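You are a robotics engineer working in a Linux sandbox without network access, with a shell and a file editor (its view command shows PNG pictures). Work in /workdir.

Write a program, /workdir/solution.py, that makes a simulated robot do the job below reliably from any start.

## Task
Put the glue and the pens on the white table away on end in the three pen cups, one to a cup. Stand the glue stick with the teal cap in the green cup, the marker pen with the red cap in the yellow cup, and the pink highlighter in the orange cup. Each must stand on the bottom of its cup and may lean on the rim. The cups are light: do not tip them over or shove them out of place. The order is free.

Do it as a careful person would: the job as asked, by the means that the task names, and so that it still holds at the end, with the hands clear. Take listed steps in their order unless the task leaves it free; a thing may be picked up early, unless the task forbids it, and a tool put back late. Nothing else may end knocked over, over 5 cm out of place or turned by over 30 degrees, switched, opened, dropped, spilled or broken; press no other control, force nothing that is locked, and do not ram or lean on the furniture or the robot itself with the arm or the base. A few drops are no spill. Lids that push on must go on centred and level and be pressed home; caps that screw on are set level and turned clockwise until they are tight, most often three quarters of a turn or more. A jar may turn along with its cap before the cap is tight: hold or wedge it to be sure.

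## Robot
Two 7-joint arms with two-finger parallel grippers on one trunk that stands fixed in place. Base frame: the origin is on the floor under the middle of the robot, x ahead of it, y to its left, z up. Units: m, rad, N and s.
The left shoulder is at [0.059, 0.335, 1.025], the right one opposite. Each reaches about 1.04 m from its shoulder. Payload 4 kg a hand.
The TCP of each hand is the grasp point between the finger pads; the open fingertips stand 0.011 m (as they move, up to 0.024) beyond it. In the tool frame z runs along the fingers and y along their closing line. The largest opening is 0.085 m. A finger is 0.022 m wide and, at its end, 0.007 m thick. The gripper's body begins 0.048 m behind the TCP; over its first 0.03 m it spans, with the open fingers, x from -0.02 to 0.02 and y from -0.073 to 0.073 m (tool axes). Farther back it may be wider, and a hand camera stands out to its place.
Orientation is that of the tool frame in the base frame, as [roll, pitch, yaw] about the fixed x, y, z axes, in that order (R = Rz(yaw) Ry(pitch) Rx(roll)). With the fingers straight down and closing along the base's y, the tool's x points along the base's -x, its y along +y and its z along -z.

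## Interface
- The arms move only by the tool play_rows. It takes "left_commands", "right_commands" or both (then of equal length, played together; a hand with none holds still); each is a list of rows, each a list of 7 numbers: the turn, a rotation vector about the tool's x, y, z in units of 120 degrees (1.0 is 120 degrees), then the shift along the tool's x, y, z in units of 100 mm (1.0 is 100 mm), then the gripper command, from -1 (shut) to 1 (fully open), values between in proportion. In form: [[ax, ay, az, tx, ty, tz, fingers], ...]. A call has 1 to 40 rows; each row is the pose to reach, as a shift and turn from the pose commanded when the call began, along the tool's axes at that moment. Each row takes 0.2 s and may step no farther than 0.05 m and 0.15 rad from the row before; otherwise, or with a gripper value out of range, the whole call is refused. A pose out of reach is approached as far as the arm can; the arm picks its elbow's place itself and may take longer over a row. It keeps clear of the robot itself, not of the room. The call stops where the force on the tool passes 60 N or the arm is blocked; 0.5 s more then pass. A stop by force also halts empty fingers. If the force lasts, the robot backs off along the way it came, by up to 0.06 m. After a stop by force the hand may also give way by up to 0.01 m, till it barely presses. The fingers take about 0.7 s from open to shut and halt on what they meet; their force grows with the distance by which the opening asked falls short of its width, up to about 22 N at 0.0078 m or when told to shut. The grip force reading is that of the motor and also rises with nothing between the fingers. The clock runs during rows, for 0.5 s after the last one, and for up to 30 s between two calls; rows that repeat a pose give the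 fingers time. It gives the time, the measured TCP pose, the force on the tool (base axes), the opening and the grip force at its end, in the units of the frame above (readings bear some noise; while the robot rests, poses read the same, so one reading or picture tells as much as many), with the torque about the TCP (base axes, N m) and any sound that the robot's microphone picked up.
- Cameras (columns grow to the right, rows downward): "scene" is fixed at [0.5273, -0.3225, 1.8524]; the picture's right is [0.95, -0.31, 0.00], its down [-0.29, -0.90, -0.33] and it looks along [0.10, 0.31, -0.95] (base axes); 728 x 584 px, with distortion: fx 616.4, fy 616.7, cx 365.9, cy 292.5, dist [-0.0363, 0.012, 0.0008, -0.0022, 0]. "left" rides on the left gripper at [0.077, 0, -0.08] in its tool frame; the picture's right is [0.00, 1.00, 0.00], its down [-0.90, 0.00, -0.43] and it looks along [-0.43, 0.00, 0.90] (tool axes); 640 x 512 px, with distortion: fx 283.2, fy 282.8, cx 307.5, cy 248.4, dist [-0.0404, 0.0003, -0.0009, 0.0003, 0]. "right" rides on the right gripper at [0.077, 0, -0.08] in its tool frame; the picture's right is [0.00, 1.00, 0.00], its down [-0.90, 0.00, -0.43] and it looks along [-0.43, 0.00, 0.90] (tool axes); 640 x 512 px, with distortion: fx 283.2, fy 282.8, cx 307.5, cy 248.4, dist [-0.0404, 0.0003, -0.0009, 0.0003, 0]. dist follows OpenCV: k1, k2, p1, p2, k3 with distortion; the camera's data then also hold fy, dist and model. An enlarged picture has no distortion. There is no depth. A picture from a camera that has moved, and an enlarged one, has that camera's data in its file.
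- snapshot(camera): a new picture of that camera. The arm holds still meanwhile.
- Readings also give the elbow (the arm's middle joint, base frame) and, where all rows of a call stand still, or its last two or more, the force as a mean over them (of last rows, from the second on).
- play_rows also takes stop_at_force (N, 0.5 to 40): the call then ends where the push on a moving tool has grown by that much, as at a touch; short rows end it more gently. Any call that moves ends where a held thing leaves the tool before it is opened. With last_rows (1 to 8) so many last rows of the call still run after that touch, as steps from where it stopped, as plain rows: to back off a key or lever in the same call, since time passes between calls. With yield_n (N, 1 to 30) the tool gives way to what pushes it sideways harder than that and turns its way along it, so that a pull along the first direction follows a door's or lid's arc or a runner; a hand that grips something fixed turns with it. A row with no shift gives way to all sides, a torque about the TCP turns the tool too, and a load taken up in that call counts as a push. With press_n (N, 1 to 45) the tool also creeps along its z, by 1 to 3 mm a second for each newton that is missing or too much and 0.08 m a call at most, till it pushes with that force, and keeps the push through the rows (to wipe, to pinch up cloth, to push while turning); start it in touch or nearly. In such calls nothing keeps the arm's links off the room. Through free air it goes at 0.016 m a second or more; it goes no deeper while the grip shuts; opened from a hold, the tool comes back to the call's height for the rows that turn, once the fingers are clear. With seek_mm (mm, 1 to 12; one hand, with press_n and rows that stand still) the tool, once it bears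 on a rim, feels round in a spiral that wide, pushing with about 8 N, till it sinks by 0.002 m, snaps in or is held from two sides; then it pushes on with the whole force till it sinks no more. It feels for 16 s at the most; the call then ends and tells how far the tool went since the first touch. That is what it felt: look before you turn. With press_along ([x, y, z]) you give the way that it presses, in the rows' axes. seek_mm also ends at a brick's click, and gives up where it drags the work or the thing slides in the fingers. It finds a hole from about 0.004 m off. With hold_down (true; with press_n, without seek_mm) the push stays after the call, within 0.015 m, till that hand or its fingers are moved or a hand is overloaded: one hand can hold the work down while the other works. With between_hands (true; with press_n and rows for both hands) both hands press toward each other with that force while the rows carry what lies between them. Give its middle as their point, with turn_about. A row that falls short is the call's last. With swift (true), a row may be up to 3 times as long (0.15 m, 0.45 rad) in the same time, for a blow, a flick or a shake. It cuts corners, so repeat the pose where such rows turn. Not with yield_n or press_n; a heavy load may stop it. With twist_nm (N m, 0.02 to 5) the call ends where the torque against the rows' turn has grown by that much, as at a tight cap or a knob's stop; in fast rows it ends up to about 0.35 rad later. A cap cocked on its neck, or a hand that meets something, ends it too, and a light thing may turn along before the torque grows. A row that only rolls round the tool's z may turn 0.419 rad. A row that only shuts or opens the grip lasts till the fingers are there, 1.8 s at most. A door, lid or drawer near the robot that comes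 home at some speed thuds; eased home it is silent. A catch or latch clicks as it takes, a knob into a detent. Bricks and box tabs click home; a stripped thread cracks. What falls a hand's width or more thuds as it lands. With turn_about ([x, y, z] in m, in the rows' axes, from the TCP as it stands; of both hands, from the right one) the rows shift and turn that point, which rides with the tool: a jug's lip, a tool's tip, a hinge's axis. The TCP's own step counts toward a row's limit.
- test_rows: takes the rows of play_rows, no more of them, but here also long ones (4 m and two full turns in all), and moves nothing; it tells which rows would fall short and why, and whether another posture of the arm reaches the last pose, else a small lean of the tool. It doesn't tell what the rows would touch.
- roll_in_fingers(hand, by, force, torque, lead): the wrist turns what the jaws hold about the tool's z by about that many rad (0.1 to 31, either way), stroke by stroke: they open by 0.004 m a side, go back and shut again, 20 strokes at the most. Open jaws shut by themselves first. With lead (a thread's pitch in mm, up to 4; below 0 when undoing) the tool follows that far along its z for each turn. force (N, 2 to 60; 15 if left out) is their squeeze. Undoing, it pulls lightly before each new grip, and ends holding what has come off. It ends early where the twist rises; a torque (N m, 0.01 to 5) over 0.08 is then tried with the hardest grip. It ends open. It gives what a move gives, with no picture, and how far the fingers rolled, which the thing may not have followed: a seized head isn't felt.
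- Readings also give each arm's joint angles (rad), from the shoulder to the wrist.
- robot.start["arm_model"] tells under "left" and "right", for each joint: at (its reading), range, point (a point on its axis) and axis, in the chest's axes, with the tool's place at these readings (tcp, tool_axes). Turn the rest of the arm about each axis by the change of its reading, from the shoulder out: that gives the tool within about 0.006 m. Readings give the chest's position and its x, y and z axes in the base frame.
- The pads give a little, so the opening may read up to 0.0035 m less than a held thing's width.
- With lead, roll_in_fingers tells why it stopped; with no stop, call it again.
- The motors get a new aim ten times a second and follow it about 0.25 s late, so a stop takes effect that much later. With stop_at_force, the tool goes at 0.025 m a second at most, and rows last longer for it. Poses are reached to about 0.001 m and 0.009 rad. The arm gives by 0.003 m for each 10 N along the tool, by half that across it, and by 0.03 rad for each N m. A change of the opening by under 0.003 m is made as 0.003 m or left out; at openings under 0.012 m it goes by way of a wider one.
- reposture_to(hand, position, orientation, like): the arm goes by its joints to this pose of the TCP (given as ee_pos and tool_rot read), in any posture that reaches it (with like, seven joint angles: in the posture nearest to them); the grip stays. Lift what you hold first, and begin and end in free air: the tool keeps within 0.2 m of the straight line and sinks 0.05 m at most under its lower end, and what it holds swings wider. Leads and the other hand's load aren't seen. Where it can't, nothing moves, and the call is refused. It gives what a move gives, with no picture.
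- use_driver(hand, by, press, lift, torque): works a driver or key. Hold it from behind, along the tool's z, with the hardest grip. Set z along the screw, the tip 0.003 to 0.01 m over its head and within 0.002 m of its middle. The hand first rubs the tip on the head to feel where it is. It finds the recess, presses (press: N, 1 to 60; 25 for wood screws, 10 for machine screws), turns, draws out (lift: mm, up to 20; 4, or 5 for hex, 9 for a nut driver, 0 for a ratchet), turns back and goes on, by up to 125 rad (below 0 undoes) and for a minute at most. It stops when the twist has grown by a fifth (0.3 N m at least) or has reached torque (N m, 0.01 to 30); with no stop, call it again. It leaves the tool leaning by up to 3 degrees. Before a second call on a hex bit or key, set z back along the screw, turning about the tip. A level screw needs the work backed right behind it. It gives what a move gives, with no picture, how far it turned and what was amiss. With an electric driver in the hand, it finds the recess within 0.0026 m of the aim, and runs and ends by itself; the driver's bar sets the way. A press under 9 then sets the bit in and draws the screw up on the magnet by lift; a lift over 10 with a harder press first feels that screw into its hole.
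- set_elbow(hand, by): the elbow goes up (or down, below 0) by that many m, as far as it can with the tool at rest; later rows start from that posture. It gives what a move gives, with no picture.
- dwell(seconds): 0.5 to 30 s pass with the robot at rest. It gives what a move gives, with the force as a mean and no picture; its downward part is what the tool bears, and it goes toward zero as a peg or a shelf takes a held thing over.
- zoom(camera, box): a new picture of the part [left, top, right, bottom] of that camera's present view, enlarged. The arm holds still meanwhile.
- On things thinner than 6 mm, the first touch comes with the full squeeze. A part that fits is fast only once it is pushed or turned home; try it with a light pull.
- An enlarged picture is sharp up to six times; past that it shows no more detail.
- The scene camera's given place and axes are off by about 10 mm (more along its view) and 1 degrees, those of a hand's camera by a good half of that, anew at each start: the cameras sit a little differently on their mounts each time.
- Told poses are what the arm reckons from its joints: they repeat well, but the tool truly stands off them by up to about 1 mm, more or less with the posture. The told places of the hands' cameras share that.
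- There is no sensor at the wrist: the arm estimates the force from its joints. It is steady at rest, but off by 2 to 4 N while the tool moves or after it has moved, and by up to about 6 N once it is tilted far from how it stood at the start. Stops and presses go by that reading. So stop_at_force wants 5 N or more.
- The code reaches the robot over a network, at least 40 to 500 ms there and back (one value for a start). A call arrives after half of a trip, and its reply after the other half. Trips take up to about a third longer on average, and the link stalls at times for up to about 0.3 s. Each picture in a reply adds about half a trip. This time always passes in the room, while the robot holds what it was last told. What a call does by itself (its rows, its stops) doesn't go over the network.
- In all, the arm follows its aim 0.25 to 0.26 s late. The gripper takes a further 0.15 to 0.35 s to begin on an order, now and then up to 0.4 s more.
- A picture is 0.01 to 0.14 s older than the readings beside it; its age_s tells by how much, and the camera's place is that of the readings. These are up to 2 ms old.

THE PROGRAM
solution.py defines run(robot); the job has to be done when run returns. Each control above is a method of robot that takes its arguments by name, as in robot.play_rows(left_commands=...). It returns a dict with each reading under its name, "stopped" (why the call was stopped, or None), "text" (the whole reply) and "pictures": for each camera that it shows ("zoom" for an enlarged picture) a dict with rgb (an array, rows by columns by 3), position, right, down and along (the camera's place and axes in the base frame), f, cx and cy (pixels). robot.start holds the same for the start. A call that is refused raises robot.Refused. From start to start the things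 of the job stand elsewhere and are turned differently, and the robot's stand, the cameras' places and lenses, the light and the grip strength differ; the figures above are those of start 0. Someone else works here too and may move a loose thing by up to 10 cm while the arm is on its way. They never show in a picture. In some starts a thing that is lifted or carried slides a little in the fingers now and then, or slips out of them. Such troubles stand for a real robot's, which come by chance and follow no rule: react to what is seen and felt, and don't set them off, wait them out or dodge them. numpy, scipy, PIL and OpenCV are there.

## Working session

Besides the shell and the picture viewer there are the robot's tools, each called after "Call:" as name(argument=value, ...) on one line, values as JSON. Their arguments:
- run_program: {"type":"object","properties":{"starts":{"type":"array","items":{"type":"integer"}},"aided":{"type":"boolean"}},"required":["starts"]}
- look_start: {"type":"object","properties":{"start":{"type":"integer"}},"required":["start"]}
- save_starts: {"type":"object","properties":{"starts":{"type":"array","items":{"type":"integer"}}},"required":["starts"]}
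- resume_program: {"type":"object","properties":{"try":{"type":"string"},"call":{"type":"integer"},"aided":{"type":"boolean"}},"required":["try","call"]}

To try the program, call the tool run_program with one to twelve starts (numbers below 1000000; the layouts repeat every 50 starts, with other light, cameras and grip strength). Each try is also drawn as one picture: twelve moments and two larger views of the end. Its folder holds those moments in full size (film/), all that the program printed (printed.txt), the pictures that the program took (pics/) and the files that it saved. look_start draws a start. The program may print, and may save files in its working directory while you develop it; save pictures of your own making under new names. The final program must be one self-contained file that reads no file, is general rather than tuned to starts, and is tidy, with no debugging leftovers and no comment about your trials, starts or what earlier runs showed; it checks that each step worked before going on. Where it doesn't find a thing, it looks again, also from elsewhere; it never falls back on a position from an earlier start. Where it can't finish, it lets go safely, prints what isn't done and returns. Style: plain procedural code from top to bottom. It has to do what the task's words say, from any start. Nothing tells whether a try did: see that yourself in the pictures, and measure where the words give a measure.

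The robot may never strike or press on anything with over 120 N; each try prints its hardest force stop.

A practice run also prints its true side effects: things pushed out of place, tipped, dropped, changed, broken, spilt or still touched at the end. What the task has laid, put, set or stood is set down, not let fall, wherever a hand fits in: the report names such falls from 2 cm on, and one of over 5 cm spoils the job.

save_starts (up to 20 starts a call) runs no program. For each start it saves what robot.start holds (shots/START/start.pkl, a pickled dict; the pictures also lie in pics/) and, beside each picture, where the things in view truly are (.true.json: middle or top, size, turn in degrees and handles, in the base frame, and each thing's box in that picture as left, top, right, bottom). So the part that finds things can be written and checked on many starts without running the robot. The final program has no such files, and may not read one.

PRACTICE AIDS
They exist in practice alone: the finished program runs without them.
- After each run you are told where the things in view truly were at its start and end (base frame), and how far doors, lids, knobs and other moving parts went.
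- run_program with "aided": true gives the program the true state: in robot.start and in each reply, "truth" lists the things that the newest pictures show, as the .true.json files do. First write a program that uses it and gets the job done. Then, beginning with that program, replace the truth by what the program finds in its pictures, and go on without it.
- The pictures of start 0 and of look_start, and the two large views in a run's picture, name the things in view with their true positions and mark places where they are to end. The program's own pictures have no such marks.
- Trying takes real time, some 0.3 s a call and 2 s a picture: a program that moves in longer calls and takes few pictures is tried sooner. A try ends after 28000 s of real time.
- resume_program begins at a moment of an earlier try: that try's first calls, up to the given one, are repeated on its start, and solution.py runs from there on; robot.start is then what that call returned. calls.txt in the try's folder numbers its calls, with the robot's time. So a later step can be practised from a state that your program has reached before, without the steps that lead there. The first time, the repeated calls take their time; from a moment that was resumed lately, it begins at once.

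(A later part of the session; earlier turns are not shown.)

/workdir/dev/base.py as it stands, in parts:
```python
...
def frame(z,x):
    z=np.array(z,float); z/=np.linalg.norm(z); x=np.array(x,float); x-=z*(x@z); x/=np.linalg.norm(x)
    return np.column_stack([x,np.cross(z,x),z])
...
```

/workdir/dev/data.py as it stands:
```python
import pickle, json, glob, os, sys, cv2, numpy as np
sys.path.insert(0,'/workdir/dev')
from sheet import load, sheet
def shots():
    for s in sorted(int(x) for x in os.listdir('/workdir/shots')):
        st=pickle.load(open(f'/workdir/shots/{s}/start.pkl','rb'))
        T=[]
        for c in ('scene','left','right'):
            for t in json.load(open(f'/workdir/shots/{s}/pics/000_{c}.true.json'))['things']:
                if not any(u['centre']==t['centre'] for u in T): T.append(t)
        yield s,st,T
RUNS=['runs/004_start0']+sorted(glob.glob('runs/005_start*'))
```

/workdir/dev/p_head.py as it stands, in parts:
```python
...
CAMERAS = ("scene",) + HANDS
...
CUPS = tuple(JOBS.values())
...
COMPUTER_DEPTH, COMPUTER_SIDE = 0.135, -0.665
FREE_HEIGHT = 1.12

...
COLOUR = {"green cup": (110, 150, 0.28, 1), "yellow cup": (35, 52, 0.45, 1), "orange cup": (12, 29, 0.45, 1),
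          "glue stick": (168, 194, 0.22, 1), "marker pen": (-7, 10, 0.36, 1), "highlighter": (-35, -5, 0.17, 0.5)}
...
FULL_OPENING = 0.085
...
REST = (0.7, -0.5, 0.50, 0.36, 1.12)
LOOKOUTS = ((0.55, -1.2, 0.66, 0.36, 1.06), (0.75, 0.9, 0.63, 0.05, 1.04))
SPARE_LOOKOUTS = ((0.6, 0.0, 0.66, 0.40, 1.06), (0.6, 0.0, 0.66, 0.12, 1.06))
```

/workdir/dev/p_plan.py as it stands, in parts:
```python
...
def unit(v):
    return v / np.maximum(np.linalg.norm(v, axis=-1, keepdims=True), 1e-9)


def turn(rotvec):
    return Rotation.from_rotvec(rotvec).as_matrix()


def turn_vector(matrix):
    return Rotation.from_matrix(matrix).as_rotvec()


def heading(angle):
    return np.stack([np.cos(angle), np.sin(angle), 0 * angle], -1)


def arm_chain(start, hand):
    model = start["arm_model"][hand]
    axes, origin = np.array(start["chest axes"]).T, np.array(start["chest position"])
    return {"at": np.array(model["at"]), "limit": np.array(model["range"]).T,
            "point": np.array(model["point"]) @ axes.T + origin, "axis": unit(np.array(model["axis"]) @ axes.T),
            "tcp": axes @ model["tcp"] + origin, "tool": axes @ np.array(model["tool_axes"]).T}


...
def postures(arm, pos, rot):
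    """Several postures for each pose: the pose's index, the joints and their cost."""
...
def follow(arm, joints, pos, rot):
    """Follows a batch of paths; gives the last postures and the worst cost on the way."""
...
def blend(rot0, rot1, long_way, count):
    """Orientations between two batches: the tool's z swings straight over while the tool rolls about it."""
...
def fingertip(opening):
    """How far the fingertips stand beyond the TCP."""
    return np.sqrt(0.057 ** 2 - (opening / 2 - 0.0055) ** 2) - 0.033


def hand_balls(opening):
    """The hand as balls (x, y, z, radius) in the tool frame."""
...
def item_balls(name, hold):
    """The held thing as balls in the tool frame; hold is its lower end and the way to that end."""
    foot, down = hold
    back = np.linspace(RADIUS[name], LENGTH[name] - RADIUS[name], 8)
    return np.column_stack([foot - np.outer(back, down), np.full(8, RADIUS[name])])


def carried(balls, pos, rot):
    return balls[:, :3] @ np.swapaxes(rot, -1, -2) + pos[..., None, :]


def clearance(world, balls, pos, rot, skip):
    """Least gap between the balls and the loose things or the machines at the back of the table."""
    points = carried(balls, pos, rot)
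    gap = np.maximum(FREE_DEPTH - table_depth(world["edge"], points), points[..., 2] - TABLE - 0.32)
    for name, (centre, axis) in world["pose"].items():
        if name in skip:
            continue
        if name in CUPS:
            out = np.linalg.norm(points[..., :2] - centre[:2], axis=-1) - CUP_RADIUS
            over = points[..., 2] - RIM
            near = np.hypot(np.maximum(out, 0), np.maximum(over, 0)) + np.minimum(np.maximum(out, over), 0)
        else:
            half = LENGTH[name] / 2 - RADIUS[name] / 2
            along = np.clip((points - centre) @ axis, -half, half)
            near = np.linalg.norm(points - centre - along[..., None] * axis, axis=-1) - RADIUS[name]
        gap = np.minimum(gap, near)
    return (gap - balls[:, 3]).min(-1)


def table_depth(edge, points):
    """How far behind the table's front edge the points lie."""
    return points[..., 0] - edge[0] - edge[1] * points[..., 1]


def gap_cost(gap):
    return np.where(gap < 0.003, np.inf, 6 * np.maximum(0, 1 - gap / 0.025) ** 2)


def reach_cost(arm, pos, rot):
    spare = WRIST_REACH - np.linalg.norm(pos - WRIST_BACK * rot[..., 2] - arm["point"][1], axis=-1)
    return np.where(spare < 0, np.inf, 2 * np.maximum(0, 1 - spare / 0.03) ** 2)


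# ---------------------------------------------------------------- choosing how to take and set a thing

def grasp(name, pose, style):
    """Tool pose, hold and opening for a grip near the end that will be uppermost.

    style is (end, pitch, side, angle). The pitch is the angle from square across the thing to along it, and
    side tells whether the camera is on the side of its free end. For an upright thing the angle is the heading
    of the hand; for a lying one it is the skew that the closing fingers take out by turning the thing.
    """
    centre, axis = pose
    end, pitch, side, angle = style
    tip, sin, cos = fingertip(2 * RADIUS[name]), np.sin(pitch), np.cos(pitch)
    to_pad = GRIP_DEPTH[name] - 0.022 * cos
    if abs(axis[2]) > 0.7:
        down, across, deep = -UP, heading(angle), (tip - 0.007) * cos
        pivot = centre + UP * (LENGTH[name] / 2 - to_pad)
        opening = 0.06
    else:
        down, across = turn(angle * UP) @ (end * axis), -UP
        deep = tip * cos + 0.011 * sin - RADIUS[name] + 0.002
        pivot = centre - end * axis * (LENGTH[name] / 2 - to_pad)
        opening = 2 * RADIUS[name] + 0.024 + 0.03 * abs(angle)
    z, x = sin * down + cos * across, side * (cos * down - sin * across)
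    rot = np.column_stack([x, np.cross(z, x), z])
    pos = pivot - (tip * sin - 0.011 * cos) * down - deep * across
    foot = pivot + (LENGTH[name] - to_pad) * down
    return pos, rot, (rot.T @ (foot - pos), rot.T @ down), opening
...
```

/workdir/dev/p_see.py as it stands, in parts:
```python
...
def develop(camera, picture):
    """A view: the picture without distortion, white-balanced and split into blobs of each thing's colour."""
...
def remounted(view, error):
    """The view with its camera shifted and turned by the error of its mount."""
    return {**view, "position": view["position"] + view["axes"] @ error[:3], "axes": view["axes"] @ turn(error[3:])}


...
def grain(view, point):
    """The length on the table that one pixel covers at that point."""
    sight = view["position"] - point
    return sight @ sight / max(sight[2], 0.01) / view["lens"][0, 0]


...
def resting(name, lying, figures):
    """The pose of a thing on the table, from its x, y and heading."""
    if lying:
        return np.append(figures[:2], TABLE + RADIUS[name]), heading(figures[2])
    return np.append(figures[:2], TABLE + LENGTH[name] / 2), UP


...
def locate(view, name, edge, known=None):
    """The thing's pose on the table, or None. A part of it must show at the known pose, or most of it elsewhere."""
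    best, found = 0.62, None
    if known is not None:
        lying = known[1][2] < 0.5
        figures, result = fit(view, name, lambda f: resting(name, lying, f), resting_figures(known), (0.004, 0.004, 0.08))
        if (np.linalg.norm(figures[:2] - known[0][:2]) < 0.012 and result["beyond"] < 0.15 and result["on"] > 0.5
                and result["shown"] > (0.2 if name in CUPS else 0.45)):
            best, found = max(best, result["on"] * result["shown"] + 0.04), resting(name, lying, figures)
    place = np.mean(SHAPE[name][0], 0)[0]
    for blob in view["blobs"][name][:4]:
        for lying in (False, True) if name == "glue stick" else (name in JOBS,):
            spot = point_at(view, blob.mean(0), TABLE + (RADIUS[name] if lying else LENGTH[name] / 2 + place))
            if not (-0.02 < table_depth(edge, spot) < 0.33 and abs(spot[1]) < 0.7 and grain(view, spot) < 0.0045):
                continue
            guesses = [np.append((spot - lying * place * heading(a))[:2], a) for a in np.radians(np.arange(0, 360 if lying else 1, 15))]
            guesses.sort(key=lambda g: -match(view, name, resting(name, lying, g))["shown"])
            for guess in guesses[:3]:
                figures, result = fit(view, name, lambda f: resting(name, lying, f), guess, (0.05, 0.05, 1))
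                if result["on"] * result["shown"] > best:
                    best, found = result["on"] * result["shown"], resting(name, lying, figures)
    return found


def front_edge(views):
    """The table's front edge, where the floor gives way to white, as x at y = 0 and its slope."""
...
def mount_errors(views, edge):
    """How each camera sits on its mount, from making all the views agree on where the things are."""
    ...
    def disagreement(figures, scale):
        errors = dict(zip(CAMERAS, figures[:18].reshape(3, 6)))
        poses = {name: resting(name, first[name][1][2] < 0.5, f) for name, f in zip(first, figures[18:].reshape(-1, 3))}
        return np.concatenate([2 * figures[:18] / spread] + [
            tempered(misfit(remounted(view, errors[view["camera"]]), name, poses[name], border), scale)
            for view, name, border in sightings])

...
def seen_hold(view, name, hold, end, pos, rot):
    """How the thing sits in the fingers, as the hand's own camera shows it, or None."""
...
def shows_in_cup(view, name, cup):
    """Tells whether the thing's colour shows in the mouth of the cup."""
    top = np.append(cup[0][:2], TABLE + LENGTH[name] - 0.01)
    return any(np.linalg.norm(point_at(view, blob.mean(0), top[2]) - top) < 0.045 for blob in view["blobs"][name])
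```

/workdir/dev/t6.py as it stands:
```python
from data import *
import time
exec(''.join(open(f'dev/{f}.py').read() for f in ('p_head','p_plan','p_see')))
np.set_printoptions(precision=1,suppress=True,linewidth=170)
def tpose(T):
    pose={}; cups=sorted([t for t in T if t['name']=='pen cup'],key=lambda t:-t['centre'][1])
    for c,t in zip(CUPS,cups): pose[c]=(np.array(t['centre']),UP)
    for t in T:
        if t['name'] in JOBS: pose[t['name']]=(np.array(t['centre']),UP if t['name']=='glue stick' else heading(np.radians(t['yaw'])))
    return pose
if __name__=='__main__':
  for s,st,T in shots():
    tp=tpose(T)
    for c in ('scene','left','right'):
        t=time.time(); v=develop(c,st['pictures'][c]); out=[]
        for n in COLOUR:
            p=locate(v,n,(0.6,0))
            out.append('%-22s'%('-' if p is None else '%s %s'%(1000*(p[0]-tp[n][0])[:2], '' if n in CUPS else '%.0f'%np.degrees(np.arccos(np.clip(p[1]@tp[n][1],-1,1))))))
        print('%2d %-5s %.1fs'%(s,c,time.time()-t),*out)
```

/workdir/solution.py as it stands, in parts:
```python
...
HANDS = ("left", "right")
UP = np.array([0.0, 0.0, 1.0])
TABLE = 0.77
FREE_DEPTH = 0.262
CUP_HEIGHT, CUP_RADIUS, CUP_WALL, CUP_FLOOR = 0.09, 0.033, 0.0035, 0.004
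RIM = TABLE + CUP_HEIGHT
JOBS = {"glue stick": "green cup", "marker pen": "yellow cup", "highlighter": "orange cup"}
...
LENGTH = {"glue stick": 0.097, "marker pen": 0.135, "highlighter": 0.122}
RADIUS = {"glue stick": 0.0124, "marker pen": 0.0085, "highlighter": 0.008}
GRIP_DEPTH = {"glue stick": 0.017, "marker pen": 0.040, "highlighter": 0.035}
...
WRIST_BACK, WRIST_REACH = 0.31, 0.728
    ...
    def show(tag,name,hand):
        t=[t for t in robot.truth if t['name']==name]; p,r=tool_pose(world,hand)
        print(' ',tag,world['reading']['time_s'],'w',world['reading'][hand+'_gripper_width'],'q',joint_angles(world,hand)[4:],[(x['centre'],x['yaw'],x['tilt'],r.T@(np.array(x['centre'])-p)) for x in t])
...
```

```bash
cd /workdir && python - <<'EOF'
s=open('dev/p_plan.py').read()
a=s.index("def clearance(")
s=s[:a]+'''def table_depth(edge, points):
    """How far behind the table's front edge the points lie."""
    return points[..., 0] - edge[0] - edge[1] * points[..., 1]


def clearance(world, balls, pos, rot, skip):
    """Least gap between the balls and the loose things or the machines on the table."""
    points = carried(balls, pos, rot)
    depth = table_depth(world["edge"], points)
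    gap = np.minimum(np.maximum(FREE_DEPTH - depth, points[..., 2] - TABLE - 0.32),
                     np.maximum(COMPUTER_DEPTH - depth, points[..., 1] - COMPUTER_SIDE))
    for name, cup in JOBS.items():
        if cup in world["pose"] and cup not in skip:
            filled = name in world["done"]
            out = np.linalg.norm(points[..., :2] - world["pose"][cup][0][:2], axis=-1) - CUP_RADIUS
            over = points[..., 2] - (TABLE + CUP_FLOOR + LENGTH[name] if filled else RIM)
            out = out - 0.15 * filled * np.clip(points[..., 2] - RIM, 0, 0.05)
            gap = np.minimum(gap, np.hypot(np.maximum(out, 0), np.maximum(over, 0)) + np.minimum(np.maximum(out, over), 0))
        if name in world["pose"] and name not in skip:
            centre, axis = world["pose"][name]
            half = LENGTH[name] / 2 - RADIUS[name] / 2
            along = np.clip((points - centre) @ axis, -half, half)
            gap = np.minimum(gap, np.linalg.norm(points - centre - along[..., None] * axis, axis=-1) - RADIUS[name])
    return (gap - balls[:, 3]).min(-1)


def gap_cost(gap):
    return np.where(gap < 0.003, np.inf, 6 * np.maximum(0, 1 - gap / 0.025) ** 2)


def reach_cost(arm, pos, rot):
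    """The cost of reaching a pose and rising straight up from it."""
    cost = 0
    for rise in (0, 0.12):
        spare = WRIST_REACH - np.linalg.norm(pos + rise * UP - WRIST_BACK * rot[..., 2] - arm["point"][1], axis=-1)
        cost = cost + np.where(spare < 0, np.inf, 2 * np.maximum(0, 1 - spare / 0.03) ** 2)
    return cost


# ---------------------------------------------------------------- choosing how to take and set a thing

def upright(pose):
    return pose[1][2] > 0.5


def grasp(name, pose, style):
    """Tool pose, hold and opening for a style of grip.

    The hold is the thing's far end (its foot) and the way to that end, in the tool frame. Of the style, "end" tells which
    end is the foot, "depth" how far from the other end the fingers reach, "pitch" their angle from square across the thing
    to along it, and "side" whether the camera is on the foot's side. For an upright thing "angle" is the hand's heading;
    for a lying one it is the skew that the closing fingers take out by turning the thing.
    """
    centre, axis = pose
    tip, sin, cos = fingertip(2 * RADIUS[name]), np.sin(style["pitch"]), np.cos(style["pitch"])
    to_pad = style["depth"] - 0.022 * cos
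    pivot = centre - style["end"] * axis * (LENGTH[name] / 2 - to_pad)
    if upright(pose):
        down, across, deep, opening = -UP, heading(style["angle"]), (tip - 0.007) * cos, 0.06
    else:
        down, across = turn(style["angle"] * UP) @ (style["end"] * axis), -UP
        deep = tip * cos + 0.011 * sin - RADIUS[name] + 0.002
        opening = 2 * RADIUS[name] + 0.024 + 0.03 * abs(style["angle"])
    z, x = sin * down + cos * across, style["side"] * (cos * down - sin * across)
    rot = np.column_stack([x, np.cross(z, x), z])
    pos = pivot - (tip * sin - 0.011 * cos) * down - deep * across
    foot = pivot + (LENGTH[name] - to_pad) * down
    return pos, rot, (rot.T @ (foot - pos), rot.T @ down), opening


def grip_style(end, depth, pitch, side=1, angle=0):
    return {"end": end, "depth": depth, "pitch": np.radians(pitch), "side": side, "angle": np.radians(angle)}


def grip_styles(name, pose, for_cup):
    """All styles of grip for a thing, each with a cost for being awkward."""
    if upright(pose):
        return [(grip_style(-1, GRIP_DEPTH[name], pitch, side, angle), ((90 - pitch) / 30) ** 2)
                for pitch in (90, 80, 70, 60, 50) for side in (1, -1) for angle in range(0, 360, 20)]
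    if for_cup:
        return [(grip_style(end, GRIP_DEPTH[name], pitch, 1, skew),
                 ((pitch - 45) / 18) ** 2 + abs(skew) / 4 + 2 * (name == "glue stick" and end > 0))
                for end in (1, -1) for pitch in (25, 35, 45, 55) for skew in range(-40, 41, 10)]
    return [(grip_style(end, share * LENGTH[name], pitch, 1, skew), abs(share - 0.6) * 4 + abs(skew) / 8)
            for end in (1, -1) for share in (0.2, 0.4, 0.6, 0.8) for pitch in (0, 20, 35, 50) for skew in range(-48, 49, 12)]


def grasp_cost(world, hand, name, style):
    """The cost of the grip: for the reach, the room round the open hand, and the room for the thing to turn in."""
    pos, rot, hold, opening = grasp(name, world["pose"][name], style)
    cost = reach_cost(world["arm"][hand], pos, rot)
    if np.isfinite(cost):
        cost = cost + gap_cost(clearance(world, hand_balls(opening), pos, rot, (name,)))
    if np.isfinite(cost) and style["angle"] and not upright(world["pose"][name]):
        turning = [grasp(name, world["pose"][name], {**style, "angle": share * style["angle"]})[:2] for share in (0, 0.5, 1)]
        gaps = clearance(world, item_balls(name, hold), *map(np.array, zip(*turning)), (name,))
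        cost = cost + gap_cost(gaps[1:].min() + max(0, 0.005 - gaps[0]))
    return cost


def tool_for(hold, goals):
    """Tool poses that bring the held thing to the goals: its foot, the way to its foot and the fingers' closing line."""
    own = np.column_stack([np.cross([0, 1, 0], hold[1]), [0, 1, 0], hold[1]])
    rot = np.stack([np.cross(goals["side"], goals["down"]), goals["side"], goals["down"]], -1) @ own.T
    return goals["foot"] - rot @ hold[0], rot


def cup_goals(world, name):
    side = heading(np.radians(np.arange(0, 360, 12)))
    return {"foot": np.append(world["pose"][JOBS[name]][0][:2], TABLE + CUP_FLOOR), "down": -UP + 0 * side, "side": side,
            "cost": 0, "skip": (name, JOBS[name])}


def goal_costs(world, hand, name, hold, goals):
    pos, rot = tool_for(hold, goals)
    gap = clearance(world, hand_balls(2 * RADIUS[name] + 0.012), pos, rot, goals["skip"])
    return goals["cost"] + gap_cost(gap) + reach_cost(world["arm"][hand], pos, rot)


def table_goals(world, name):
    """Roomy spots on the table from where a hand can take the thing to its cup."""
    pose = world["pose"][name]
    depth, y, angle = (a.ravel() for a in np.meshgrid((0.07, 0.10, 0.13), np.arange(-0.45, 0.46, 0.05), np.radians(np.arange(0, 360, 30))))
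    centre = np.column_stack([world["edge"][0] + world["edge"][1] * y + depth, y, pose[0][2] + 0 * y])
    down = -UP + 0 * centre if upright(pose) else heading(angle)
    side = heading(angle - np.pi / 2)
    goals, reverse = ({"foot": centre + way * LENGTH[name] / 2, "down": way, "side": sign * side, "cost": 0, "skip": (name,)}
                      for sign, way in ((1, down), (-1, down if upright(pose) else -down)))
    hold = grasp(name, pose, grip_style(-1, GRIP_DEPTH[name], 80 if upright(pose) else 45))[2]
    cost = np.full(len(y), np.inf)
    for hand in HANDS:
        onward = np.minimum(*(goal_costs(world, hand, name, hold, g) for g in (goals, reverse)))
        cost = np.minimum(cost, onward + goal_costs(world, hand, name, hold, cup_goals(world, name)).min())
    pos, rot = tool_for(hold, goals)
    cost += gap_cost(clearance(world, item_balls(name, hold), pos, rot, (name,)) / 2 - 0.005)
    cost += 150 * np.maximum(0, 0.04 - depth + np.abs(down[:, 0]) * LENGTH[name] / 2)
    distance = np.linalg.norm(centre - pose[0], axis=1)
    cost += 12 * distance + np.where((distance < 0.04) & (np.abs(down @ pose[1]) > 0.9), np.inf, 0)
    best = np.argsort(cost)[:60]
    return {**goals, "cost": cost[best], **{key: goals[key][best] for key in ("foot", "down", "side")}}


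def lifted(world, name, hold, pos, rot):
    """The path up from the table, drawing the thing back first if it lies close under the printers."""
    balls = item_balls(name, hold)
    back = max(0, (table_depth(world["edge"], carried(balls, pos, rot)) + balls[:, 3]).max() - FREE_DEPTH + 0.015)
    return [(pos + [-back, 0, rise], rot) for rise in (0.006, RIM + 0.03 - TABLE)]


def carries(world, hand, name, hold, pos, rot, joints, goals):
    """Paths of the raised thing to above a goal and down onto it, as (cost, positions, orientations), the best first."""
    cost = goal_costs(world, hand, name, hold, goals)
    usable = np.tile(np.flatnonzero(np.isfinite(cost)), 2)
    if not len(usable):
        return []
    (end_pos, end_rot), cost = (a[usable] for a in tool_for(hold, goals)), cost[usable]
    rots, turned = blend(np.tile(rot, (len(cost), 1, 1)), end_rot, np.arange(len(cost)) >= len(cost) / 2, 16)
    path = pos + np.linspace(0, 1, 16)[:, None] * (end_pos - pos)[:, None]
    item = item_balls(name, hold)
    balls = np.vstack([hand_balls(2 * RADIUS[name]), item])
    path[..., 2] += RIM + 0.03 - (carried(balls, path, rots)[..., 2] - balls[:, 3]).min(-1)
    path[..., 2] += 0.05 * (clearance(world, balls, path, rots, (name,))[:, 1:].min(1) < 0.012)[:, None]
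    cost = cost + gap_cost(clearance(world, balls, path, rots, (name,))[:, 1:].min(1)) + 0.3 * turned
    cost += 20 * np.maximum(0, 0.04 - table_depth(world["edge"], carried(item, path, rots).mean(-2)))[:, 3:].max(1)
    path = np.concatenate([path, (path[:, -1:] + end_pos[:, None]) / 2, end_pos[:, None]], 1)
    rots = np.concatenate([rots, rots[:, -1:], rots[:, -1:]], 1)
    cost += follow(world["arm"][hand], np.tile(joints, (len(cost), 1)), path, rots)[1]
    return [(cost[i], path[i], rots[i]) for i in np.argsort(cost) if np.isfinite(cost[i])]


def plans_for(world, name, for_cup):
    """Ways to take the thing and to stand it in its cup, or else to move it to a handier spot; the best first."""
    plans, pose = [], world["pose"][name]
    goals = cup_goals(world, name) if for_cup else table_goals(world, name)
    for hand in HANDS:
        arm, picks = world["arm"][hand], []
        for style, cost in grip_styles(name, pose, for_cup):
            cost += grasp_cost(world, hand, name, style)
            if np.isfinite(cost):
                pos, rot, hold, _ = grasp(name, pose, style)
                picks.append((cost, goal_costs(world, hand, name, hold, goals).min(), style, pos, rot, hold))
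        picks = sorted((p for p in picks if np.isfinite(p[1])), key=lambda p: p[0] + p[1])[:150]
        if not picks:
            continue
        index, joints, posture = postures(arm, np.array([p[3] for p in picks]), np.array([p[4] for p in picks]))
        rank, tried = posture + np.array([p[0] + p[1] for p in picks])[index], set()
        for k in np.argsort(rank):
            kind = (index[k], joints[k, 5] > 0)
            if not np.isfinite(rank[k]) or len(tried) >= 14:
                break
            if kind in tried:
                continue
            tried.add(kind)
            cost, _, style, pos, rot, hold = picks[index[k]]
            raised = lifted(world, name, hold, pos, rot)[-1][0]
            above = follow(arm, joints[k][None], np.linspace(pos, raised, 3)[None], np.tile(rot, (1, 3, 1, 1)))[0][0]
            ways = carries(world, hand, name, hold, raised, rot, above, goals)
            if ways:
                plans.append({"cost": cost + posture[k] + ways[0][0], "name": name, "hand": hand, "style": style,
                              "joints": joints[k], "ways": ways, "goals": goals, "for cup": for_cup})
    return sorted(plans, key=lambda p: p["cost"])
'''
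s=s.replace('''    """The held thing as balls in the tool frame; hold is its lower end and the way to that end."""''','''    """The held thing as balls in the tool frame."""''')
open('dev/p_plan.py','w').write(s)
s=open('dev/p_see.py').read()
s=s.replace("lying = known[1][2] < 0.5","lying = not upright(known)").replace("first[name][1][2] < 0.5","not upright(first[name])")
open('dev/p_see.py','w').write(s)
EOF
cat > dev/tplan.py <<'EOF'
from t6 import *
np.set_printoptions(precision=2,suppress=True,linewidth=170)
EDGE={0:.578,1:.628,2:.628,3:.628,4:.678,5:.578,6:.628,7:.628,8:.628,9:.628,10:.578,11:.678,12:.628,13:.578,14:.628,15:.678,16:.678,17:.628,18:.628,19:.628}
def desc(p): s=p['style']; return '%s cost %.1f end %d depth %.3f pitch %.0f side %d ang %.0f ways %d'%(p['hand'],p['cost'],s['end'],s['depth'],np.degrees(s['pitch']),s['side'],np.degrees(s['angle']),len(p['ways']))
def after(world,p):
    name=p['name']; hold=grasp(name,world['pose'][name],p['style'])[2]; _,P,R=p['ways'][0]
    d=R[-1]@hold[1]; c=P[-1]+R[-1]@hold[0]-d*LENGTH[name]/2
    return {**world,'pose':{**world['pose'],name:(c,UP if abs(d[2])>.5 else d*p['style']['end'])}}
def mkworld(s,st,T): return {'arm':{h:arm_chain(st,h) for h in HANDS},'pose':tpose(T),'edge':(EDGE[s],0),'done':set()}
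if __name__=='__main__':
  for s,st,T in shots():
    if s not in EDGE: continue
    world=mkworld(s,st,T)
    for n in JOBS:
        t=time.time(); P=plans_for(world,n,True)
        print(s,n[:4],len(P),'%.1fs'%(time.time()-t),desc(P[0]) if P else 'NONE')
        if not P or P[0]['cost']>14:
            t=time.time(); P=plans_for(world,n,False); print('     relay',len(P),'%.1fs'%(time.time()-t),desc(P[0]) if P else 'NONE',world['pose'][n])
            if P: w=after(world,P[0]); Q=plans_for(w,n,True); print('     then',w['pose'][n],desc(Q[0]) if Q else 'NONE')
EOF
time python dev/tplan.py
```

```text
0 glue 14 1.0s left cost 0.5 end -1 depth 0.017 pitch 70 side -1 ang 340 ways 19
0 mark 28 1.1s left cost 1.0 end -1 depth 0.040 pitch 45 side 1 ang 0 ways 12
0 high 23 1.1s right cost 1.6 end 1 depth 0.035 pitch 45 side 1 ang 0 ways 9
1 glue 14 0.7s left cost 0.7 end -1 depth 0.017 pitch 70 side -1 ang 340 ways 13
1 mark 0 0.0s NONE
     relay 15 0.9s right cost 2.8 end 1 depth 0.081 pitch 20 side 1 ang 0 ways 15 (array([ 0.8 , -0.08,  0.78]), array([1.  , 0.02, 0.  ]))
     then (array([ 0.76, -0.15,  0.78]), array([1., 0., 0.])) left cost 1.1 end 1 depth 0.040 pitch 45 side 1 ang 0 ways 11
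1 high 14 0.6s right cost 1.3 end -1 depth 0.035 pitch 45 side 1 ang 0 ways 14
2 glue 14 0.6s left cost 0.5 end -1 depth 0.017 pitch 70 side -1 ang 340 ways 14
2 mark 28 0.8s right cost 1.1 end -1 depth 0.040 pitch 45 side 1 ang 0 ways 9
2 high 0 0.0s NONE
     relay 16 1.4s right cost 3.1 end 1 depth 0.098 pitch 20 side 1 ang 0 ways 34 (array([ 0.77, -0.28,  0.78]), array([ 0.59, -0.81, -0.  ]))
     then (array([ 0.73, -0.3 ,  0.78]), array([ 0.87, -0.5 , -0.  ])) right cost 1.0 end 1 depth 0.035 pitch 45 side 1 ang 0 ways 13
3 glue 14 0.7s left cost 0.5 end -1 depth 0.017 pitch 70 side -1 ang 20 ways 15
3 mark 28 1.0s right cost 1.1 end 1 depth 0.040 pitch 45 side 1 ang 0 ways 9
3 high 14 0.6s right cost 1.8 end -1 depth 0.035 pitch 35 side 1 ang 0 ways 14
4 glue 14 0.7s left cost 0.1 end -1 depth 0.017 pitch 80 side -1 ang 20 ways 10
4 mark 8 0.3s left cost 15.1 end 1 depth 0.040 pitch 55 side 1 ang 40 ways 6
     relay 28 1.5s right cost 2.6 end -1 depth 0.081 pitch 20 side 1 ang 0 ways 9 (array([ 0.74, -0.1 ,  0.78]), array([-0.02, -1.  , -0.  ]))
     then (array([ 0.78, -0.15,  0.78]), array([-0.87,  0.5 , -0.  ])) right cost 1.2 end -1 depth 0.040 pitch 45 side 1 ang 0 ways 9
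4 high 14 0.7s right cost 1.1 end -1 depth 0.035 pitch 45 side 1 ang 0 ways 14
5 glue 14 0.7s left cost 1.6 end -1 depth 0.017 pitch 60 side 1 ang 0 ways 15
5 mark 26 1.2s left cost 1.1 end 1 depth 0.040 pitch 45 side 1 ang 0 ways 11
5 high 28 1.3s right cost 1.0 end -1 depth 0.035 pitch 45 side 1 ang 0 ways 15
6 glue 14 0.6s left cost 2.6 end -1 depth 0.017 pitch 60 side 1 ang 0 ways 11
6 mark 28 1.0s right cost 1.4 end -1 depth 0.040 pitch 45 side 1 ang 0 ways 5
6 high 14 0.7s right cost 1.1 end 1 depth 0.035 pitch 45 side 1 ang 0 ways 15
7 glue 14 0.9s left cost 0.1 end -1 depth 0.017 pitch 80 side -1 ang 40 ways 15
7 mark 28 1.1s left cost 1.1 end -1 depth 0.040 pitch 45 side 1 ang 0 ways 10
7 high 14 0.6s right cost 7.0 end -1 depth 0.035 pitch 45 side 1 ang -20 ways 13
8 glue 14 0.8s left cost 1.0 end -1 depth 0.017 pitch 60 side -1 ang 320 ways 17
8 mark 14 0.5s right cost 1.2 end 1 depth 0.040 pitch 45 side 1 ang 0 ways 3
8 high 6 0.3s right cost 11.8 end 1 depth 0.035 pitch 55 side 1 ang -40 ways 14
9 glue 14 0.5s left cost 0.5 end -1 depth 0.017 pitch 70 side -1 ang 20 ways 6
9 mark 26 1.0s right cost 1.2 end -1 depth 0.040 pitch 45 side 1 ang 0 ways 8
9 high 10 0.5s right cost 2.3 end 1 depth 0.035 pitch 25 side 1 ang 0 ways 18
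10 glue 14 0.8s left cost 0.3 end -1 depth 0.017 pitch 80 side -1 ang 40 ways 13
10 mark 28 1.1s left cost 1.2 end 1 depth 0.040 pitch 45 side 1 ang 0 ways 9
10 high 14 0.7s right cost 1.0 end -1 depth 0.035 pitch 45 side 1 ang 0 ways 15
11 glue 14 0.7s left cost 0.5 end -1 depth 0.017 pitch 70 side -1 ang 340 ways 13
11 mark 28 0.9s left cost 1.4 end -1 depth 0.040 pitch 45 side 1 ang 0 ways 6
11 high 14 0.5s right cost 3.7 end 1 depth 0.035 pitch 45 side 1 ang 10 ways 11
12 glue 14 1.4s left cost 0.4 end -1 depth 0.017 pitch 90 side -1 ang 340 ways 31
12 mark 28 1.1s right cost 1.0 end -1 depth 0.040 pitch 45 side 1 ang 0 ways 9
12 high 14 0.7s right cost 1.6 end -1 depth 0.035 pitch 55 side 1 ang 0 ways 19
13 glue 14 0.9s left cost 0.1 end -1 depth 0.017 pitch 80 side -1 ang 40 ways 13
13 mark 26 1.2s right cost 1.1 end 1 depth 0.040 pitch 45 side 1 ang 0 ways 14
13 high 28 1.1s right cost 1.6 end 1 depth 0.035 pitch 35 side 1 ang 0 ways 16
14 glue 14 0.9s left cost 0.1 end -1 depth 0.017 pitch 80 side -1 ang 40 ways 14
14 mark 28 1.1s left cost 1.1 end -1 depth 0.040 pitch 45 side 1 ang 0 ways 7
14 high 14 0.7s right cost 1.1 end 1 depth 0.035 pitch 45 side 1 ang 0 ways 14
15 glue 14 0.7s left cost 1.0 end -1 depth 0.017 pitch 60 side -1 ang 320 ways 13
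15 mark 23 0.9s right cost 2.7 end 1 depth 0.040 pitch 25 side 1 ang 0 ways 9
15 high 14 0.6s right cost 1.4 end 1 depth 0.035 pitch 45 side 1 ang 0 ways 14
16 glue 14 0.5s left cost 0.8 end -1 depth 0.017 pitch 70 side -1 ang 0 ways 6
16 mark 28 1.0s right cost 1.2 end 1 depth 0.040 pitch 45 side 1 ang 0 ways 10
16 high 0 0.0s NONE
     relay 14 1.2s right cost 5.4 end -1 depth 0.073 pitch 50 side 1 ang -36 ways 28 (array([ 0.87, -0.33,  0.78]), array([ 0.02, -1.  , -0.  ]))
     then (array([ 0.81, -0.35,  0.78]), array([-0.5 , -0.87, -0.  ])) right cost 1.1 end -1 depth 0.035 pitch 45 side 1 ang 0 ways 13
17 glue 14 0.6s left cost 1.1 end -1 depth 0.017 pitch 60 side 1 ang 20 ways 15
17 mark 28 1.0s left cost 1.5 end -1 depth 0.040 pitch 35 side 1 ang 0 ways 10
17 high 14 0.7s right cost 1.1 end 1 depth 0.035 pitch 45 side 1 ang 0 ways 16
18 glue 14 0.7s left cost 0.8 end -1 depth 0.017 pitch 70 side 1 ang 340 ways 16
18 mark 22 0.9s right cost 4.1 end -1 depth 0.040 pitch 25 side 1 ang 0 ways 9
18 high 14 0.7s right cost 1.1 end 1 depth 0.035 pitch 45 side 1 ang 0 ways 15
19 glue 14 0.6s left cost 1.0 end -1 depth 0.017 pitch 60 side -1 ang 320 ways 13
19 mark 28 1.0s left cost 1.1 end 1 depth 0.040 pitch 45 side 1 ang 0 ways 8
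19 high 28 1.0s right cost 1.1 end -1 depth 0.035 pitch 45 side 1 ang 0 ways 14
real	0m55.285s
user	0m54.791s
sys	0m0.652s
```

```bash
cd /workdir && cat > dev/tmc.py <<'EOF'
from tplan import *
rng=np.random.default_rng(int(sys.argv[1])); R={}
ST=[x for x in shots() if x[0] in EDGE]
for it in range(int(sys.argv[2])):
    s,st,T=ST[rng.integers(len(ST))]; w=mkworld(s,st,T); n=list(JOBS)[it%3]
    for m in list(JOBS)[:it%3]: w['done'].add(m); del w['pose'][m]
    while True:
        t=rng.random(); c=w['pose'][n][0]*t+(1-t)*w['pose'][JOBS[n]][0]+rng.normal(size=3)*.05
        pose=resting(n,True,np.array([c[0],c[1],rng.random()*6.3])); d=table_depth(w['edge'],pose[0])
        balls=item_balls(n,(pose[0]+pose[1]*LENGTH[n]/2,pose[1]))
        if d>.01 and clearance(w,balls,np.zeros(3),np.eye(3),(n,))>0: break
    w['pose'][n]=pose; gap=clearance(w,balls,np.zeros(3),np.eye(3),(n,))
    P=plans_for(w,n,True); res='direct'
    if not P or P[0]['cost']>12:
        Q=plans_for(w,n,False)
        if Q: 
            res='relay' if plans_for(after(w,Q[0]),n,True) else 'relay-bad'
        else: res='costly' if P else 'none'
        if res not in('relay',): print(s,n,res,pose,'depth %.3f gap %.3f'%(d,gap),{c:w['pose'][c][0][:2] for c in CUPS if np.linalg.norm(w['pose'][c][0]-pose[0])<.15},flush=True)
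    R[n,res]=R.get((n,res),0)+1
print(sorted(R.items()))
EOF
(OMP_NUM_THREADS=1 python dev/tmc.py 0 240 > dev/mc0.txt 2>&1 &) 
cat > dev/p_move.py <<'EOF'


# ---------------------------------------------------------------- moving

def tool_pose(world, hand):
    reading = world["reading"]
    return np.array(reading[hand + "_ee_pos"]), Rotation.from_euler("xyz", reading[hand + "_tool_rot"]).as_matrix()


def finger_gap(world, hand):
    return world["reading"][hand + "_gripper_width"]


def rows_for(world, hand, path):
    pos, rot = tool_pose(world, hand)
    grip = float(np.clip(2 * world["opening"][hand] / FULL_OPENING - 1, -1, 1))
    return {hand + "_commands": [(turn_vector(rot.T @ r) / np.radians(120)).tolist() + (rot.T @ (p - pos) / 0.1).tolist() + [grip]
                                 for p, r in path]}


def can_follow(world, hand, path):
    return "would fall short" not in world["robot"].test_rows(**rows_for(world, hand, path))["text"]


def move(world, hand, path, step=0.03, **guard):
    """Takes the tool through the poses; tells whether it got to the last one."""
    (pos, rot), poses = tool_pose(world, hand), []
    for p, r in path:
        twist = turn_vector(rot.T @ r)
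        count = max(1, int(np.ceil(max(np.linalg.norm(p - pos) / step, np.linalg.norm(twist) / 0.13))))
        poses += [(pos + (p - pos) * k / count, rot @ turn(twist * k / count)) for k in range(1, count + 1)]
        pos, rot = p, r
    for first in range(0, len(poses), 40):
        rows = poses[first:first + 40]
        world["reading"] = world["robot"].play_rows(**rows_for(world, hand, rows), **guard)
        if world["reading"]["stopped"] or np.linalg.norm(tool_pose(world, hand)[0] - rows[-1][0]) > 0.006:
            return False
    return True


def set_fingers(world, hand, opening):
    world["opening"][hand] = opening
    move(world, hand, [tool_pose(world, hand)] * 3)


def overhead(world, hand, pos, rot):
    """A place in free air, above the given one but within easy reach and well off the printers."""
    top = np.array([pos[0] - max(0, table_depth(world["edge"], pos) - 0.12), pos[1], FREE_HEIGHT])
    wrist = top - WRIST_BACK * rot[:, 2] - world["arm"][hand]["point"][1]
    excess = np.linalg.norm(wrist[:2]) - np.sqrt(0.68 ** 2 - wrist[2] ** 2)
    return top - max(excess, 0) * unit(wrist * [1, 1, 0])


def reposture(world, hand, pos, rot, joints):
    """Goes by the joints through free air; tells whether the arm got there."""
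    angles = Rotation.from_matrix(rot).as_euler("xyz")
    try:
        world["reading"] = world["robot"].reposture_to(hand=hand, position=pos.tolist(), orientation=angles.tolist(), like=joints.tolist())
    except world["robot"].Refused:
        return False
    return np.linalg.norm(tool_pose(world, hand)[0] - pos) < 0.01


def stand_at(world, hand, lookout):
    """Takes the empty hand to a lookout, by its joints or else straight; tells whether it got there."""
    mirror = 1 if hand == "left" else -1
    lean, ahead, pos = lookout[0], heading(mirror * lookout[1]), np.array(lookout[2:]) * [1, mirror, 1]
    z, x = np.sin(lean) * ahead - np.cos(lean) * UP, np.cos(lean) * ahead + np.sin(lean) * UP
    rot = np.column_stack([x, np.cross(z, x), z])
    _, joints, cost = postures(world["arm"][hand], pos[None], rot[None])
    if any(reposture(world, hand, pos, rot, joints[k]) for k in np.argsort(cost)[:6:2]):
        return True
    return can_follow(world, hand, [(pos, rot)]) and move(world, hand, [(pos, rot)])


def withdraw(world, hand):
    """Takes the empty hand straight up, opens it and brings it to rest."""
    pos, rot = tool_pose(world, hand)
    if pos[2] < HOVER_HEIGHT + 0.03:
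        move(world, hand, [(np.append(pos[:2], max(pos[2] + 0.11, HOVER_HEIGHT)), rot)], step=0.02)
    world["opening"][hand] = FULL_OPENING
    move(world, hand, [(overhead(world, hand, pos, rot), rot)])
    stand_at(world, hand, REST)
EOF
cat > dev/p_main.py <<'EOF'


# ---------------------------------------------------------------- looking about

def apart(name, pose, other):
    """How far the thing's ends lie apart in the two poses."""
    return np.linalg.norm(pose[0] - other[0]) + LENGTH[name] / 2 * np.linalg.norm(np.cross(pose[1], other[1]))


def observe(world, view):
    """Brings the known poses up to date, and notes in the view what it shows on the table and in the cups."""
    view["on table"], view["in cup"] = set(), set()
    for name in COLOUR:
        if name == world["held"]:
            continue
        if JOBS.get(name) in world["pose"] and shows_in_cup(view, name, world["pose"][JOBS[name]]):
            view["in cup"].add(name)
            if name in world["done"]:
                continue
        known = world["pose"].get(name)
        pose = locate(view, name, world["edge"], known)
        if pose is None or any(np.linalg.norm(pose[0][:2] - world["pose"][cup][0][:2]) < CUP_RADIUS
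                               for cup in CUPS if cup != name and cup in world["pose"]):
            continue
        view["on table"].add(name)
        world["done"].discard(name)
        fineness = grain(view, pose[0])
        if known is None or fineness <= world["grain"][name] or apart(name, pose, known) > 0.004 + 3 * fineness:
            world["pose"][name], world["grain"][name] = pose, fineness
    return view


def photograph(world, camera):
    return develop(camera, world["robot"].snapshot(camera=camera)["pictures"][camera])


def look(world, camera):
    return observe(world, remounted(photograph(world, camera), world["mount"][camera]))


def survey(world):
    """Views the table from several places to find its edge, the errors of the cameras' mounts and the things."""
    views = [develop(camera, picture) for camera, picture in world["robot"].start["pictures"].items()]
    for hand in HANDS:
        stand_at(world, hand, REST)
    for hand in HANDS:
        views += [photograph(world, hand) for lookout in LOOKOUTS + (REST,) if stand_at(world, hand, lookout)]
    views.append(photograph(world, "scene"))
    world["edge"] = front_edge(views)
    if world["edge"] is None:
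        return False
    world["mount"] = mount_errors(views, world["edge"])
    views = [remounted(view, world["mount"][view["camera"]]) for view in views]
    world["edge"] = front_edge(views) or world["edge"]
    for view in views:
        observe(world, view)
    return True


def look_around(world):
    """Looks from more and more places until all things are accounted for; gives those that stand or lie on the table."""
    found, in_cup = set(), []
    for camera, lookout in [(camera, None) for camera in CAMERAS] + [(hand, l) for l in LOOKOUTS + SPARE_LOOKOUTS for hand in HANDS]:
        if lookout is None or stand_at(world, camera, lookout):
            view = look(world, camera)
            found |= view["on table"]
            in_cup += view["in cup"]
        if lookout is not None:
            stand_at(world, camera, REST)
        stowed = {name for name in JOBS if name not in found and in_cup.count(name) >= (1 if name in world["done"] else 4)}
        if found | stowed == set(COLOUR):
            break
    world["done"] = stowed
    for name in stowed:
        world["pose"].pop(name, None)
    return found


# ---------------------------------------------------------------- the job

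def next_plans(world, found):
    """Plans for the next move, the best first: a thing that is easy to put away, or else one to bring to a handier spot."""
    def weighed(name, for_cup):
        before = [plan for plan in world["tried"] if plan["name"] == name and plan["for cup"] == for_cup]
        plans = plans_for(world, name, for_cup)
        for plan in plans:
            plan["cost"] += 2 * sum((plan["hand"], plan["style"]) == (old["hand"], old["style"]) for old in before)
            plan["cost"] += 0 if for_cup else 9 + 4 * len(before)
        return sorted(plans, key=lambda plan: plan["cost"])

    todo = [name for name, cup in JOBS.items()
            if {name, cup} <= found and sum(plan["name"] == name for plan in world["tried"]) < MOST_TRIES]
    hard = []
    for name in todo:
        plans = weighed(name, True)
        if plans and plans[0]["cost"] < 9:
            return plans
        hard += plans
    return sorted(hard + [plan for name in todo for plan in weighed(name, False)], key=lambda plan: plan["cost"])


def go_above(world, plan):
    """Brings the hand above the thing; tells whether the arm can follow the plan from there."""
    hand = plan["hand"]
    pos, rot = grasp(plan["name"], world["pose"][plan["name"]], plan["style"])[:2]
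    top = overhead(world, hand, pos, rot)
    joints = follow(world["arm"][hand], plan["joints"][None], np.linspace(pos, top, 6)[None], np.tile(rot, (1, 6, 1, 1)))[0][0]
    down = [(np.append(pos[:2], HOVER_HEIGHT), rot), (pos, rot)]
    return reposture(world, hand, top, rot, joints) and any(can_follow(world, hand, down + list(zip(*way[1:]))) for way in plan["ways"][:4])


def pick_up(world, plan):
    """Goes down onto the thing, looking at it twice on the way, and grips it; gives the style of the grip, or None."""
    name, hand, style = plan["name"], plan["hand"], plan["style"]
    pos, rot, _, world["opening"][hand] = grasp(name, world["pose"][name], style)
    path = []
    for height in (HOVER_HEIGHT, pos[2] + 0.025):
        old = world["pose"][name]
        if not move(world, hand, path + [(np.append(pos[:2], height), rot)]) or name not in look(world, hand)["on table"]:
            print("The", name, "is not where it was.")
            return None
        new = world["pose"][name]
        style = {**style, "end": style["end"] * np.sign(old[1] @ new[1])}
        if apart(name, old, new) > 0.025 or not np.isfinite(grasp_cost(world, hand, name, style)):
            print("The", name, "needs another grip than planned.")
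            return None
        pos, rot = grasp(name, new, style)[:2]
        path = [(np.append(pos[:2], height), rot)]
    move(world, hand, path + [(pos, rot)], step=0.005, stop_at_force=12)
    if np.linalg.norm(tool_pose(world, hand)[0] - pos) > 0.005:
        print("The hand met something on its way to the", name + ".")
        return None
    opening = world["opening"][hand]
    set_fingers(world, hand, 0)
    if abs(finger_gap(world, hand) - 2 * RADIUS[name]) > 0.005:
        print("The fingers missed the", name + ".")
        set_fingers(world, hand, opening)
        return None
    return style


def still_holds(world, hand, name):
    return finger_gap(world, hand) > RADIUS[name] and "left the tool" not in (world["reading"]["stopped"] or "")


def lower(world, hand, pos, rot):
    """Lowers the held thing till it bears on something; tells whether that is at the expected height."""
    move(world, hand, [(pos + 0.018 * UP, rot)], step=0.005, stop_at_force=12)
    for _ in range(2):
        if 0.004 < tool_pose(world, hand)[0][2] - pos[2] < 0.025:
            move(world, hand, [(pos - 0.01 * UP, rot)], step=0.0015, stop_at_force=6)
    return tool_pose(world, hand)[0][2] - pos[2] < 0.012


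def cup_stays(world, hand, cup):
    """Tells whether the cup is seen, by this hand's camera or else by another, and stands where it stood."""
    old = world["pose"][cup]
    seen = any(cup in look(world, camera)["on table"] for camera in sorted(CAMERAS, key=lambda camera: camera != hand))
    return seen and apart(cup, old, world["pose"][cup]) < 0.01


def carry(world, plan, style):
    """Lifts the gripped thing and sets it down at its goal, checking on the way how it sits in the fingers.

    If it sits too badly or the goal can't be reached, it goes back to where it was taken from.
    """
    name, hand, cup = plan["name"], plan["hand"], JOBS[plan["name"]]
    hold = planned = grasp(name, world["pose"].pop(name), style)[2]
    trail = [tool_pose(world, hand)] + lifted(world, name, hold, *tool_pose(world, hand))
    move(world, hand, trail[1:])
    for _ in range(6):
        if not still_holds(world, hand, name):
            break
        (pos, rot), view = tool_pose(world, hand), look(world, hand)
        seen = seen_hold(view, name, hold, style["end"], pos, rot)
        if seen is None or seen[1] @ planned[1] < np.cos(0.45) or abs(seen[1][2]) < 0.25 * plan["for cup"]:
            break
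        if np.linalg.norm(np.cross(seen[0] - hold[0], hold[1])) > 0.005 or abs((seen[0] - hold[0]) @ hold[1]) > 0.008:
            hold = seen
        goals = cup_goals(world, name) if plan["for cup"] else plan["goals"]
        end_pos, end_rot = tool_for(hold, goals)
        off = np.linalg.norm(end_pos[:, :2] - pos[:2], axis=1) + 0.1 * np.linalg.norm(turn_vector(rot.T @ end_rot), axis=1)
        off[~np.isfinite(goal_costs(world, hand, name, hold, goals))] = np.inf
        if off.min() > 0.025:
            ways = carries(world, hand, name, hold, pos, rot, np.array(world["reading"][hand + "_joint angles"]), goals)
            path = next((path for way in ways[:6] for path in [list(zip(*way[1:]))] if can_follow(world, hand, path)), None)
            if path is None or not move(world, hand, path[:-2]):
                break
            trail += path[:-2]
        elif not plan["for cup"] or cup in view["on table"] or cup_stays(world, hand, cup):
            end_pos, end_rot = end_pos[off.argmin()], end_rot[off.argmin()]
            above = [(np.append(end_pos[:2], pos[2]), end_rot)]
            landed = move(world, hand, above) and lower(world, hand, end_pos, end_rot)
            if not still_holds(world, hand, name):
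                break
            if landed and (not plan["for cup"] or cup_stays(world, hand, cup)):
                set_fingers(world, hand, finger_gap(world, hand) + 0.008)
                if plan["for cup"]:
                    world["done"].add(name)
                return
            move(world, hand, above)
    if still_holds(world, hand, name):
        print("The", name, "goes back onto the table.")
        move(world, hand, [(p + 0.04 * UP, r) for p, r in trail[:1:-1]])
        move(world, hand, trail[1::-1], step=0.005, stop_at_force=8)
        set_fingers(world, hand, finger_gap(world, hand) + 0.012)
    else:
        print("The", name, "slipped out of the fingers.")


def run(robot):
    world = {"robot": robot, "reading": robot.start, "arm": {hand: arm_chain(robot.start, hand) for hand in HANDS},
             "opening": dict.fromkeys(HANDS, FULL_OPENING), "pose": {}, "grain": {}, "held": None, "done": set(), "tried": []}
    plans = next_plans(world, look_around(world)) if survey(world) else []
    while plans:
        for plan in plans[:3]:
            world["tried"].append(plan)
            style = pick_up(world, plan) if (ready := go_above(world, plan)) else None
            if style is not None:
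                world["held"] = plan["name"]
                carry(world, plan, style)
                world["held"] = None
            if ready:
                withdraw(world, plan["hand"])
                break
            stand_at(world, plan["hand"], REST)
        plans = next_plans(world, look_around(world))
    for name, cup in JOBS.items():
        print("The", name, "stands in the" if name in world["done"] else "has NOT been put into the", cup + ".")
EOF
sed -i 's/^FREE_HEIGHT = 1.12/HOVER_HEIGHT, FREE_HEIGHT = 0.96, 1.12/' dev/p_head.py
echo 'MOST_TRIES = 12' >> dev/p_head.py
cat > dev/x_log.py <<'EOF'


import pickle as _pickle, builtins as _b
class _Spy:
    def __init__(s, robot):
        s._r=robot; s.start=robot.start; s.Refused=robot.Refused; s.log=[('start',{},robot.start)]; s.notes=[]
    def __getattr__(s,n):
        def f(**k):
            try: r=getattr(s._r,n)(**k)
            except s.Refused as e:
                s.log.append((n,k,{'text':'REFUSED '+str(e)})); print('  [%s refused]'%n); raise
            s.log.append((n,k,r))
            if r.get('stopped') and 'as much as was asked' not in r['stopped']: print('  [%s stopped: %s]'%(n,r['stopped'][:70]))
            if 'would fall short' in r['text']: print('  [falls short]')
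            return r
        return f
_spy=[None]
def print(*a): _b.print(len(_spy[0].log)-1,*a)
def _wrap(name,show):
    f=globals()[name]
    def g(*a,**k):
        r=f(*a,**k); _spy[0].notes.append((len(_spy[0].log)-1,name,show(a,r))); return r
    globals()[name]=g
def _above(a,r):
    p=a[1]; s=p['style']; print('>',p['name'][:4],p['hand'],'cup' if p['for cup'] else 'RELAY','%.1f'%p['cost'],'e%d p%.0f s%d a%.0f'%(s['end'],np.degrees(s['pitch']),s['side'],np.degrees(s['angle'])),'' if r else 'NOT READY'); return {k:p[k] for k in ('name','hand','style','cost','joints')}
_wrap('go_above',_above)
_wrap('observe',lambda a,r:{'pose':dict(a[0]['pose']),'on':r['on table'],'in':r['in cup'],'camera':r['camera']})
_wrap('survey',lambda a,r:{'mount':a[0].get('mount'),'edge':a[0].get('edge')})
_wrap('seen_hold',lambda a,r:{'name':a[1],'hold':a[2],'end':a[3],'pos':a[4],'rot':a[5],'seen':r})
_wrap('lower',lambda a,r:{'d':tool_pose(a[0],a[1])[0]-a[2],'ok':r,'stop':a[0]['reading']['stopped']})
_run=run
def run(robot):
    spy=_spy[0]=_Spy(robot)
    try: _run(spy)
    finally:
        for n,k,r in spy.log:
            for p in r.get('pictures',{}).values():
                p['png']=cv2.imencode('.jpg',p.pop('rgb')[:,:,::-1],[1,97,cv2.IMWRITE_JPEG_SAMPLING_FACTOR,cv2.IMWRITE_JPEG_SAMPLING_FACTOR_444])[1]
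        _pickle.dump(spy.log,open('log.pkl','wb')); _pickle.dump(spy.notes,open('notes.pkl','wb'))
EOF
cat > dev/build.sh <<'EOF'
cd /workdir; cat dev/p_head.py dev/p_plan.py dev/p_see.py dev/p_move.py dev/p_main.py $1 > solution.py; python -m py_compile solution.py && wc -l solution.py
EOF
sh dev/build.sh dev/x_log.py
```

```text
927 solution.py
```

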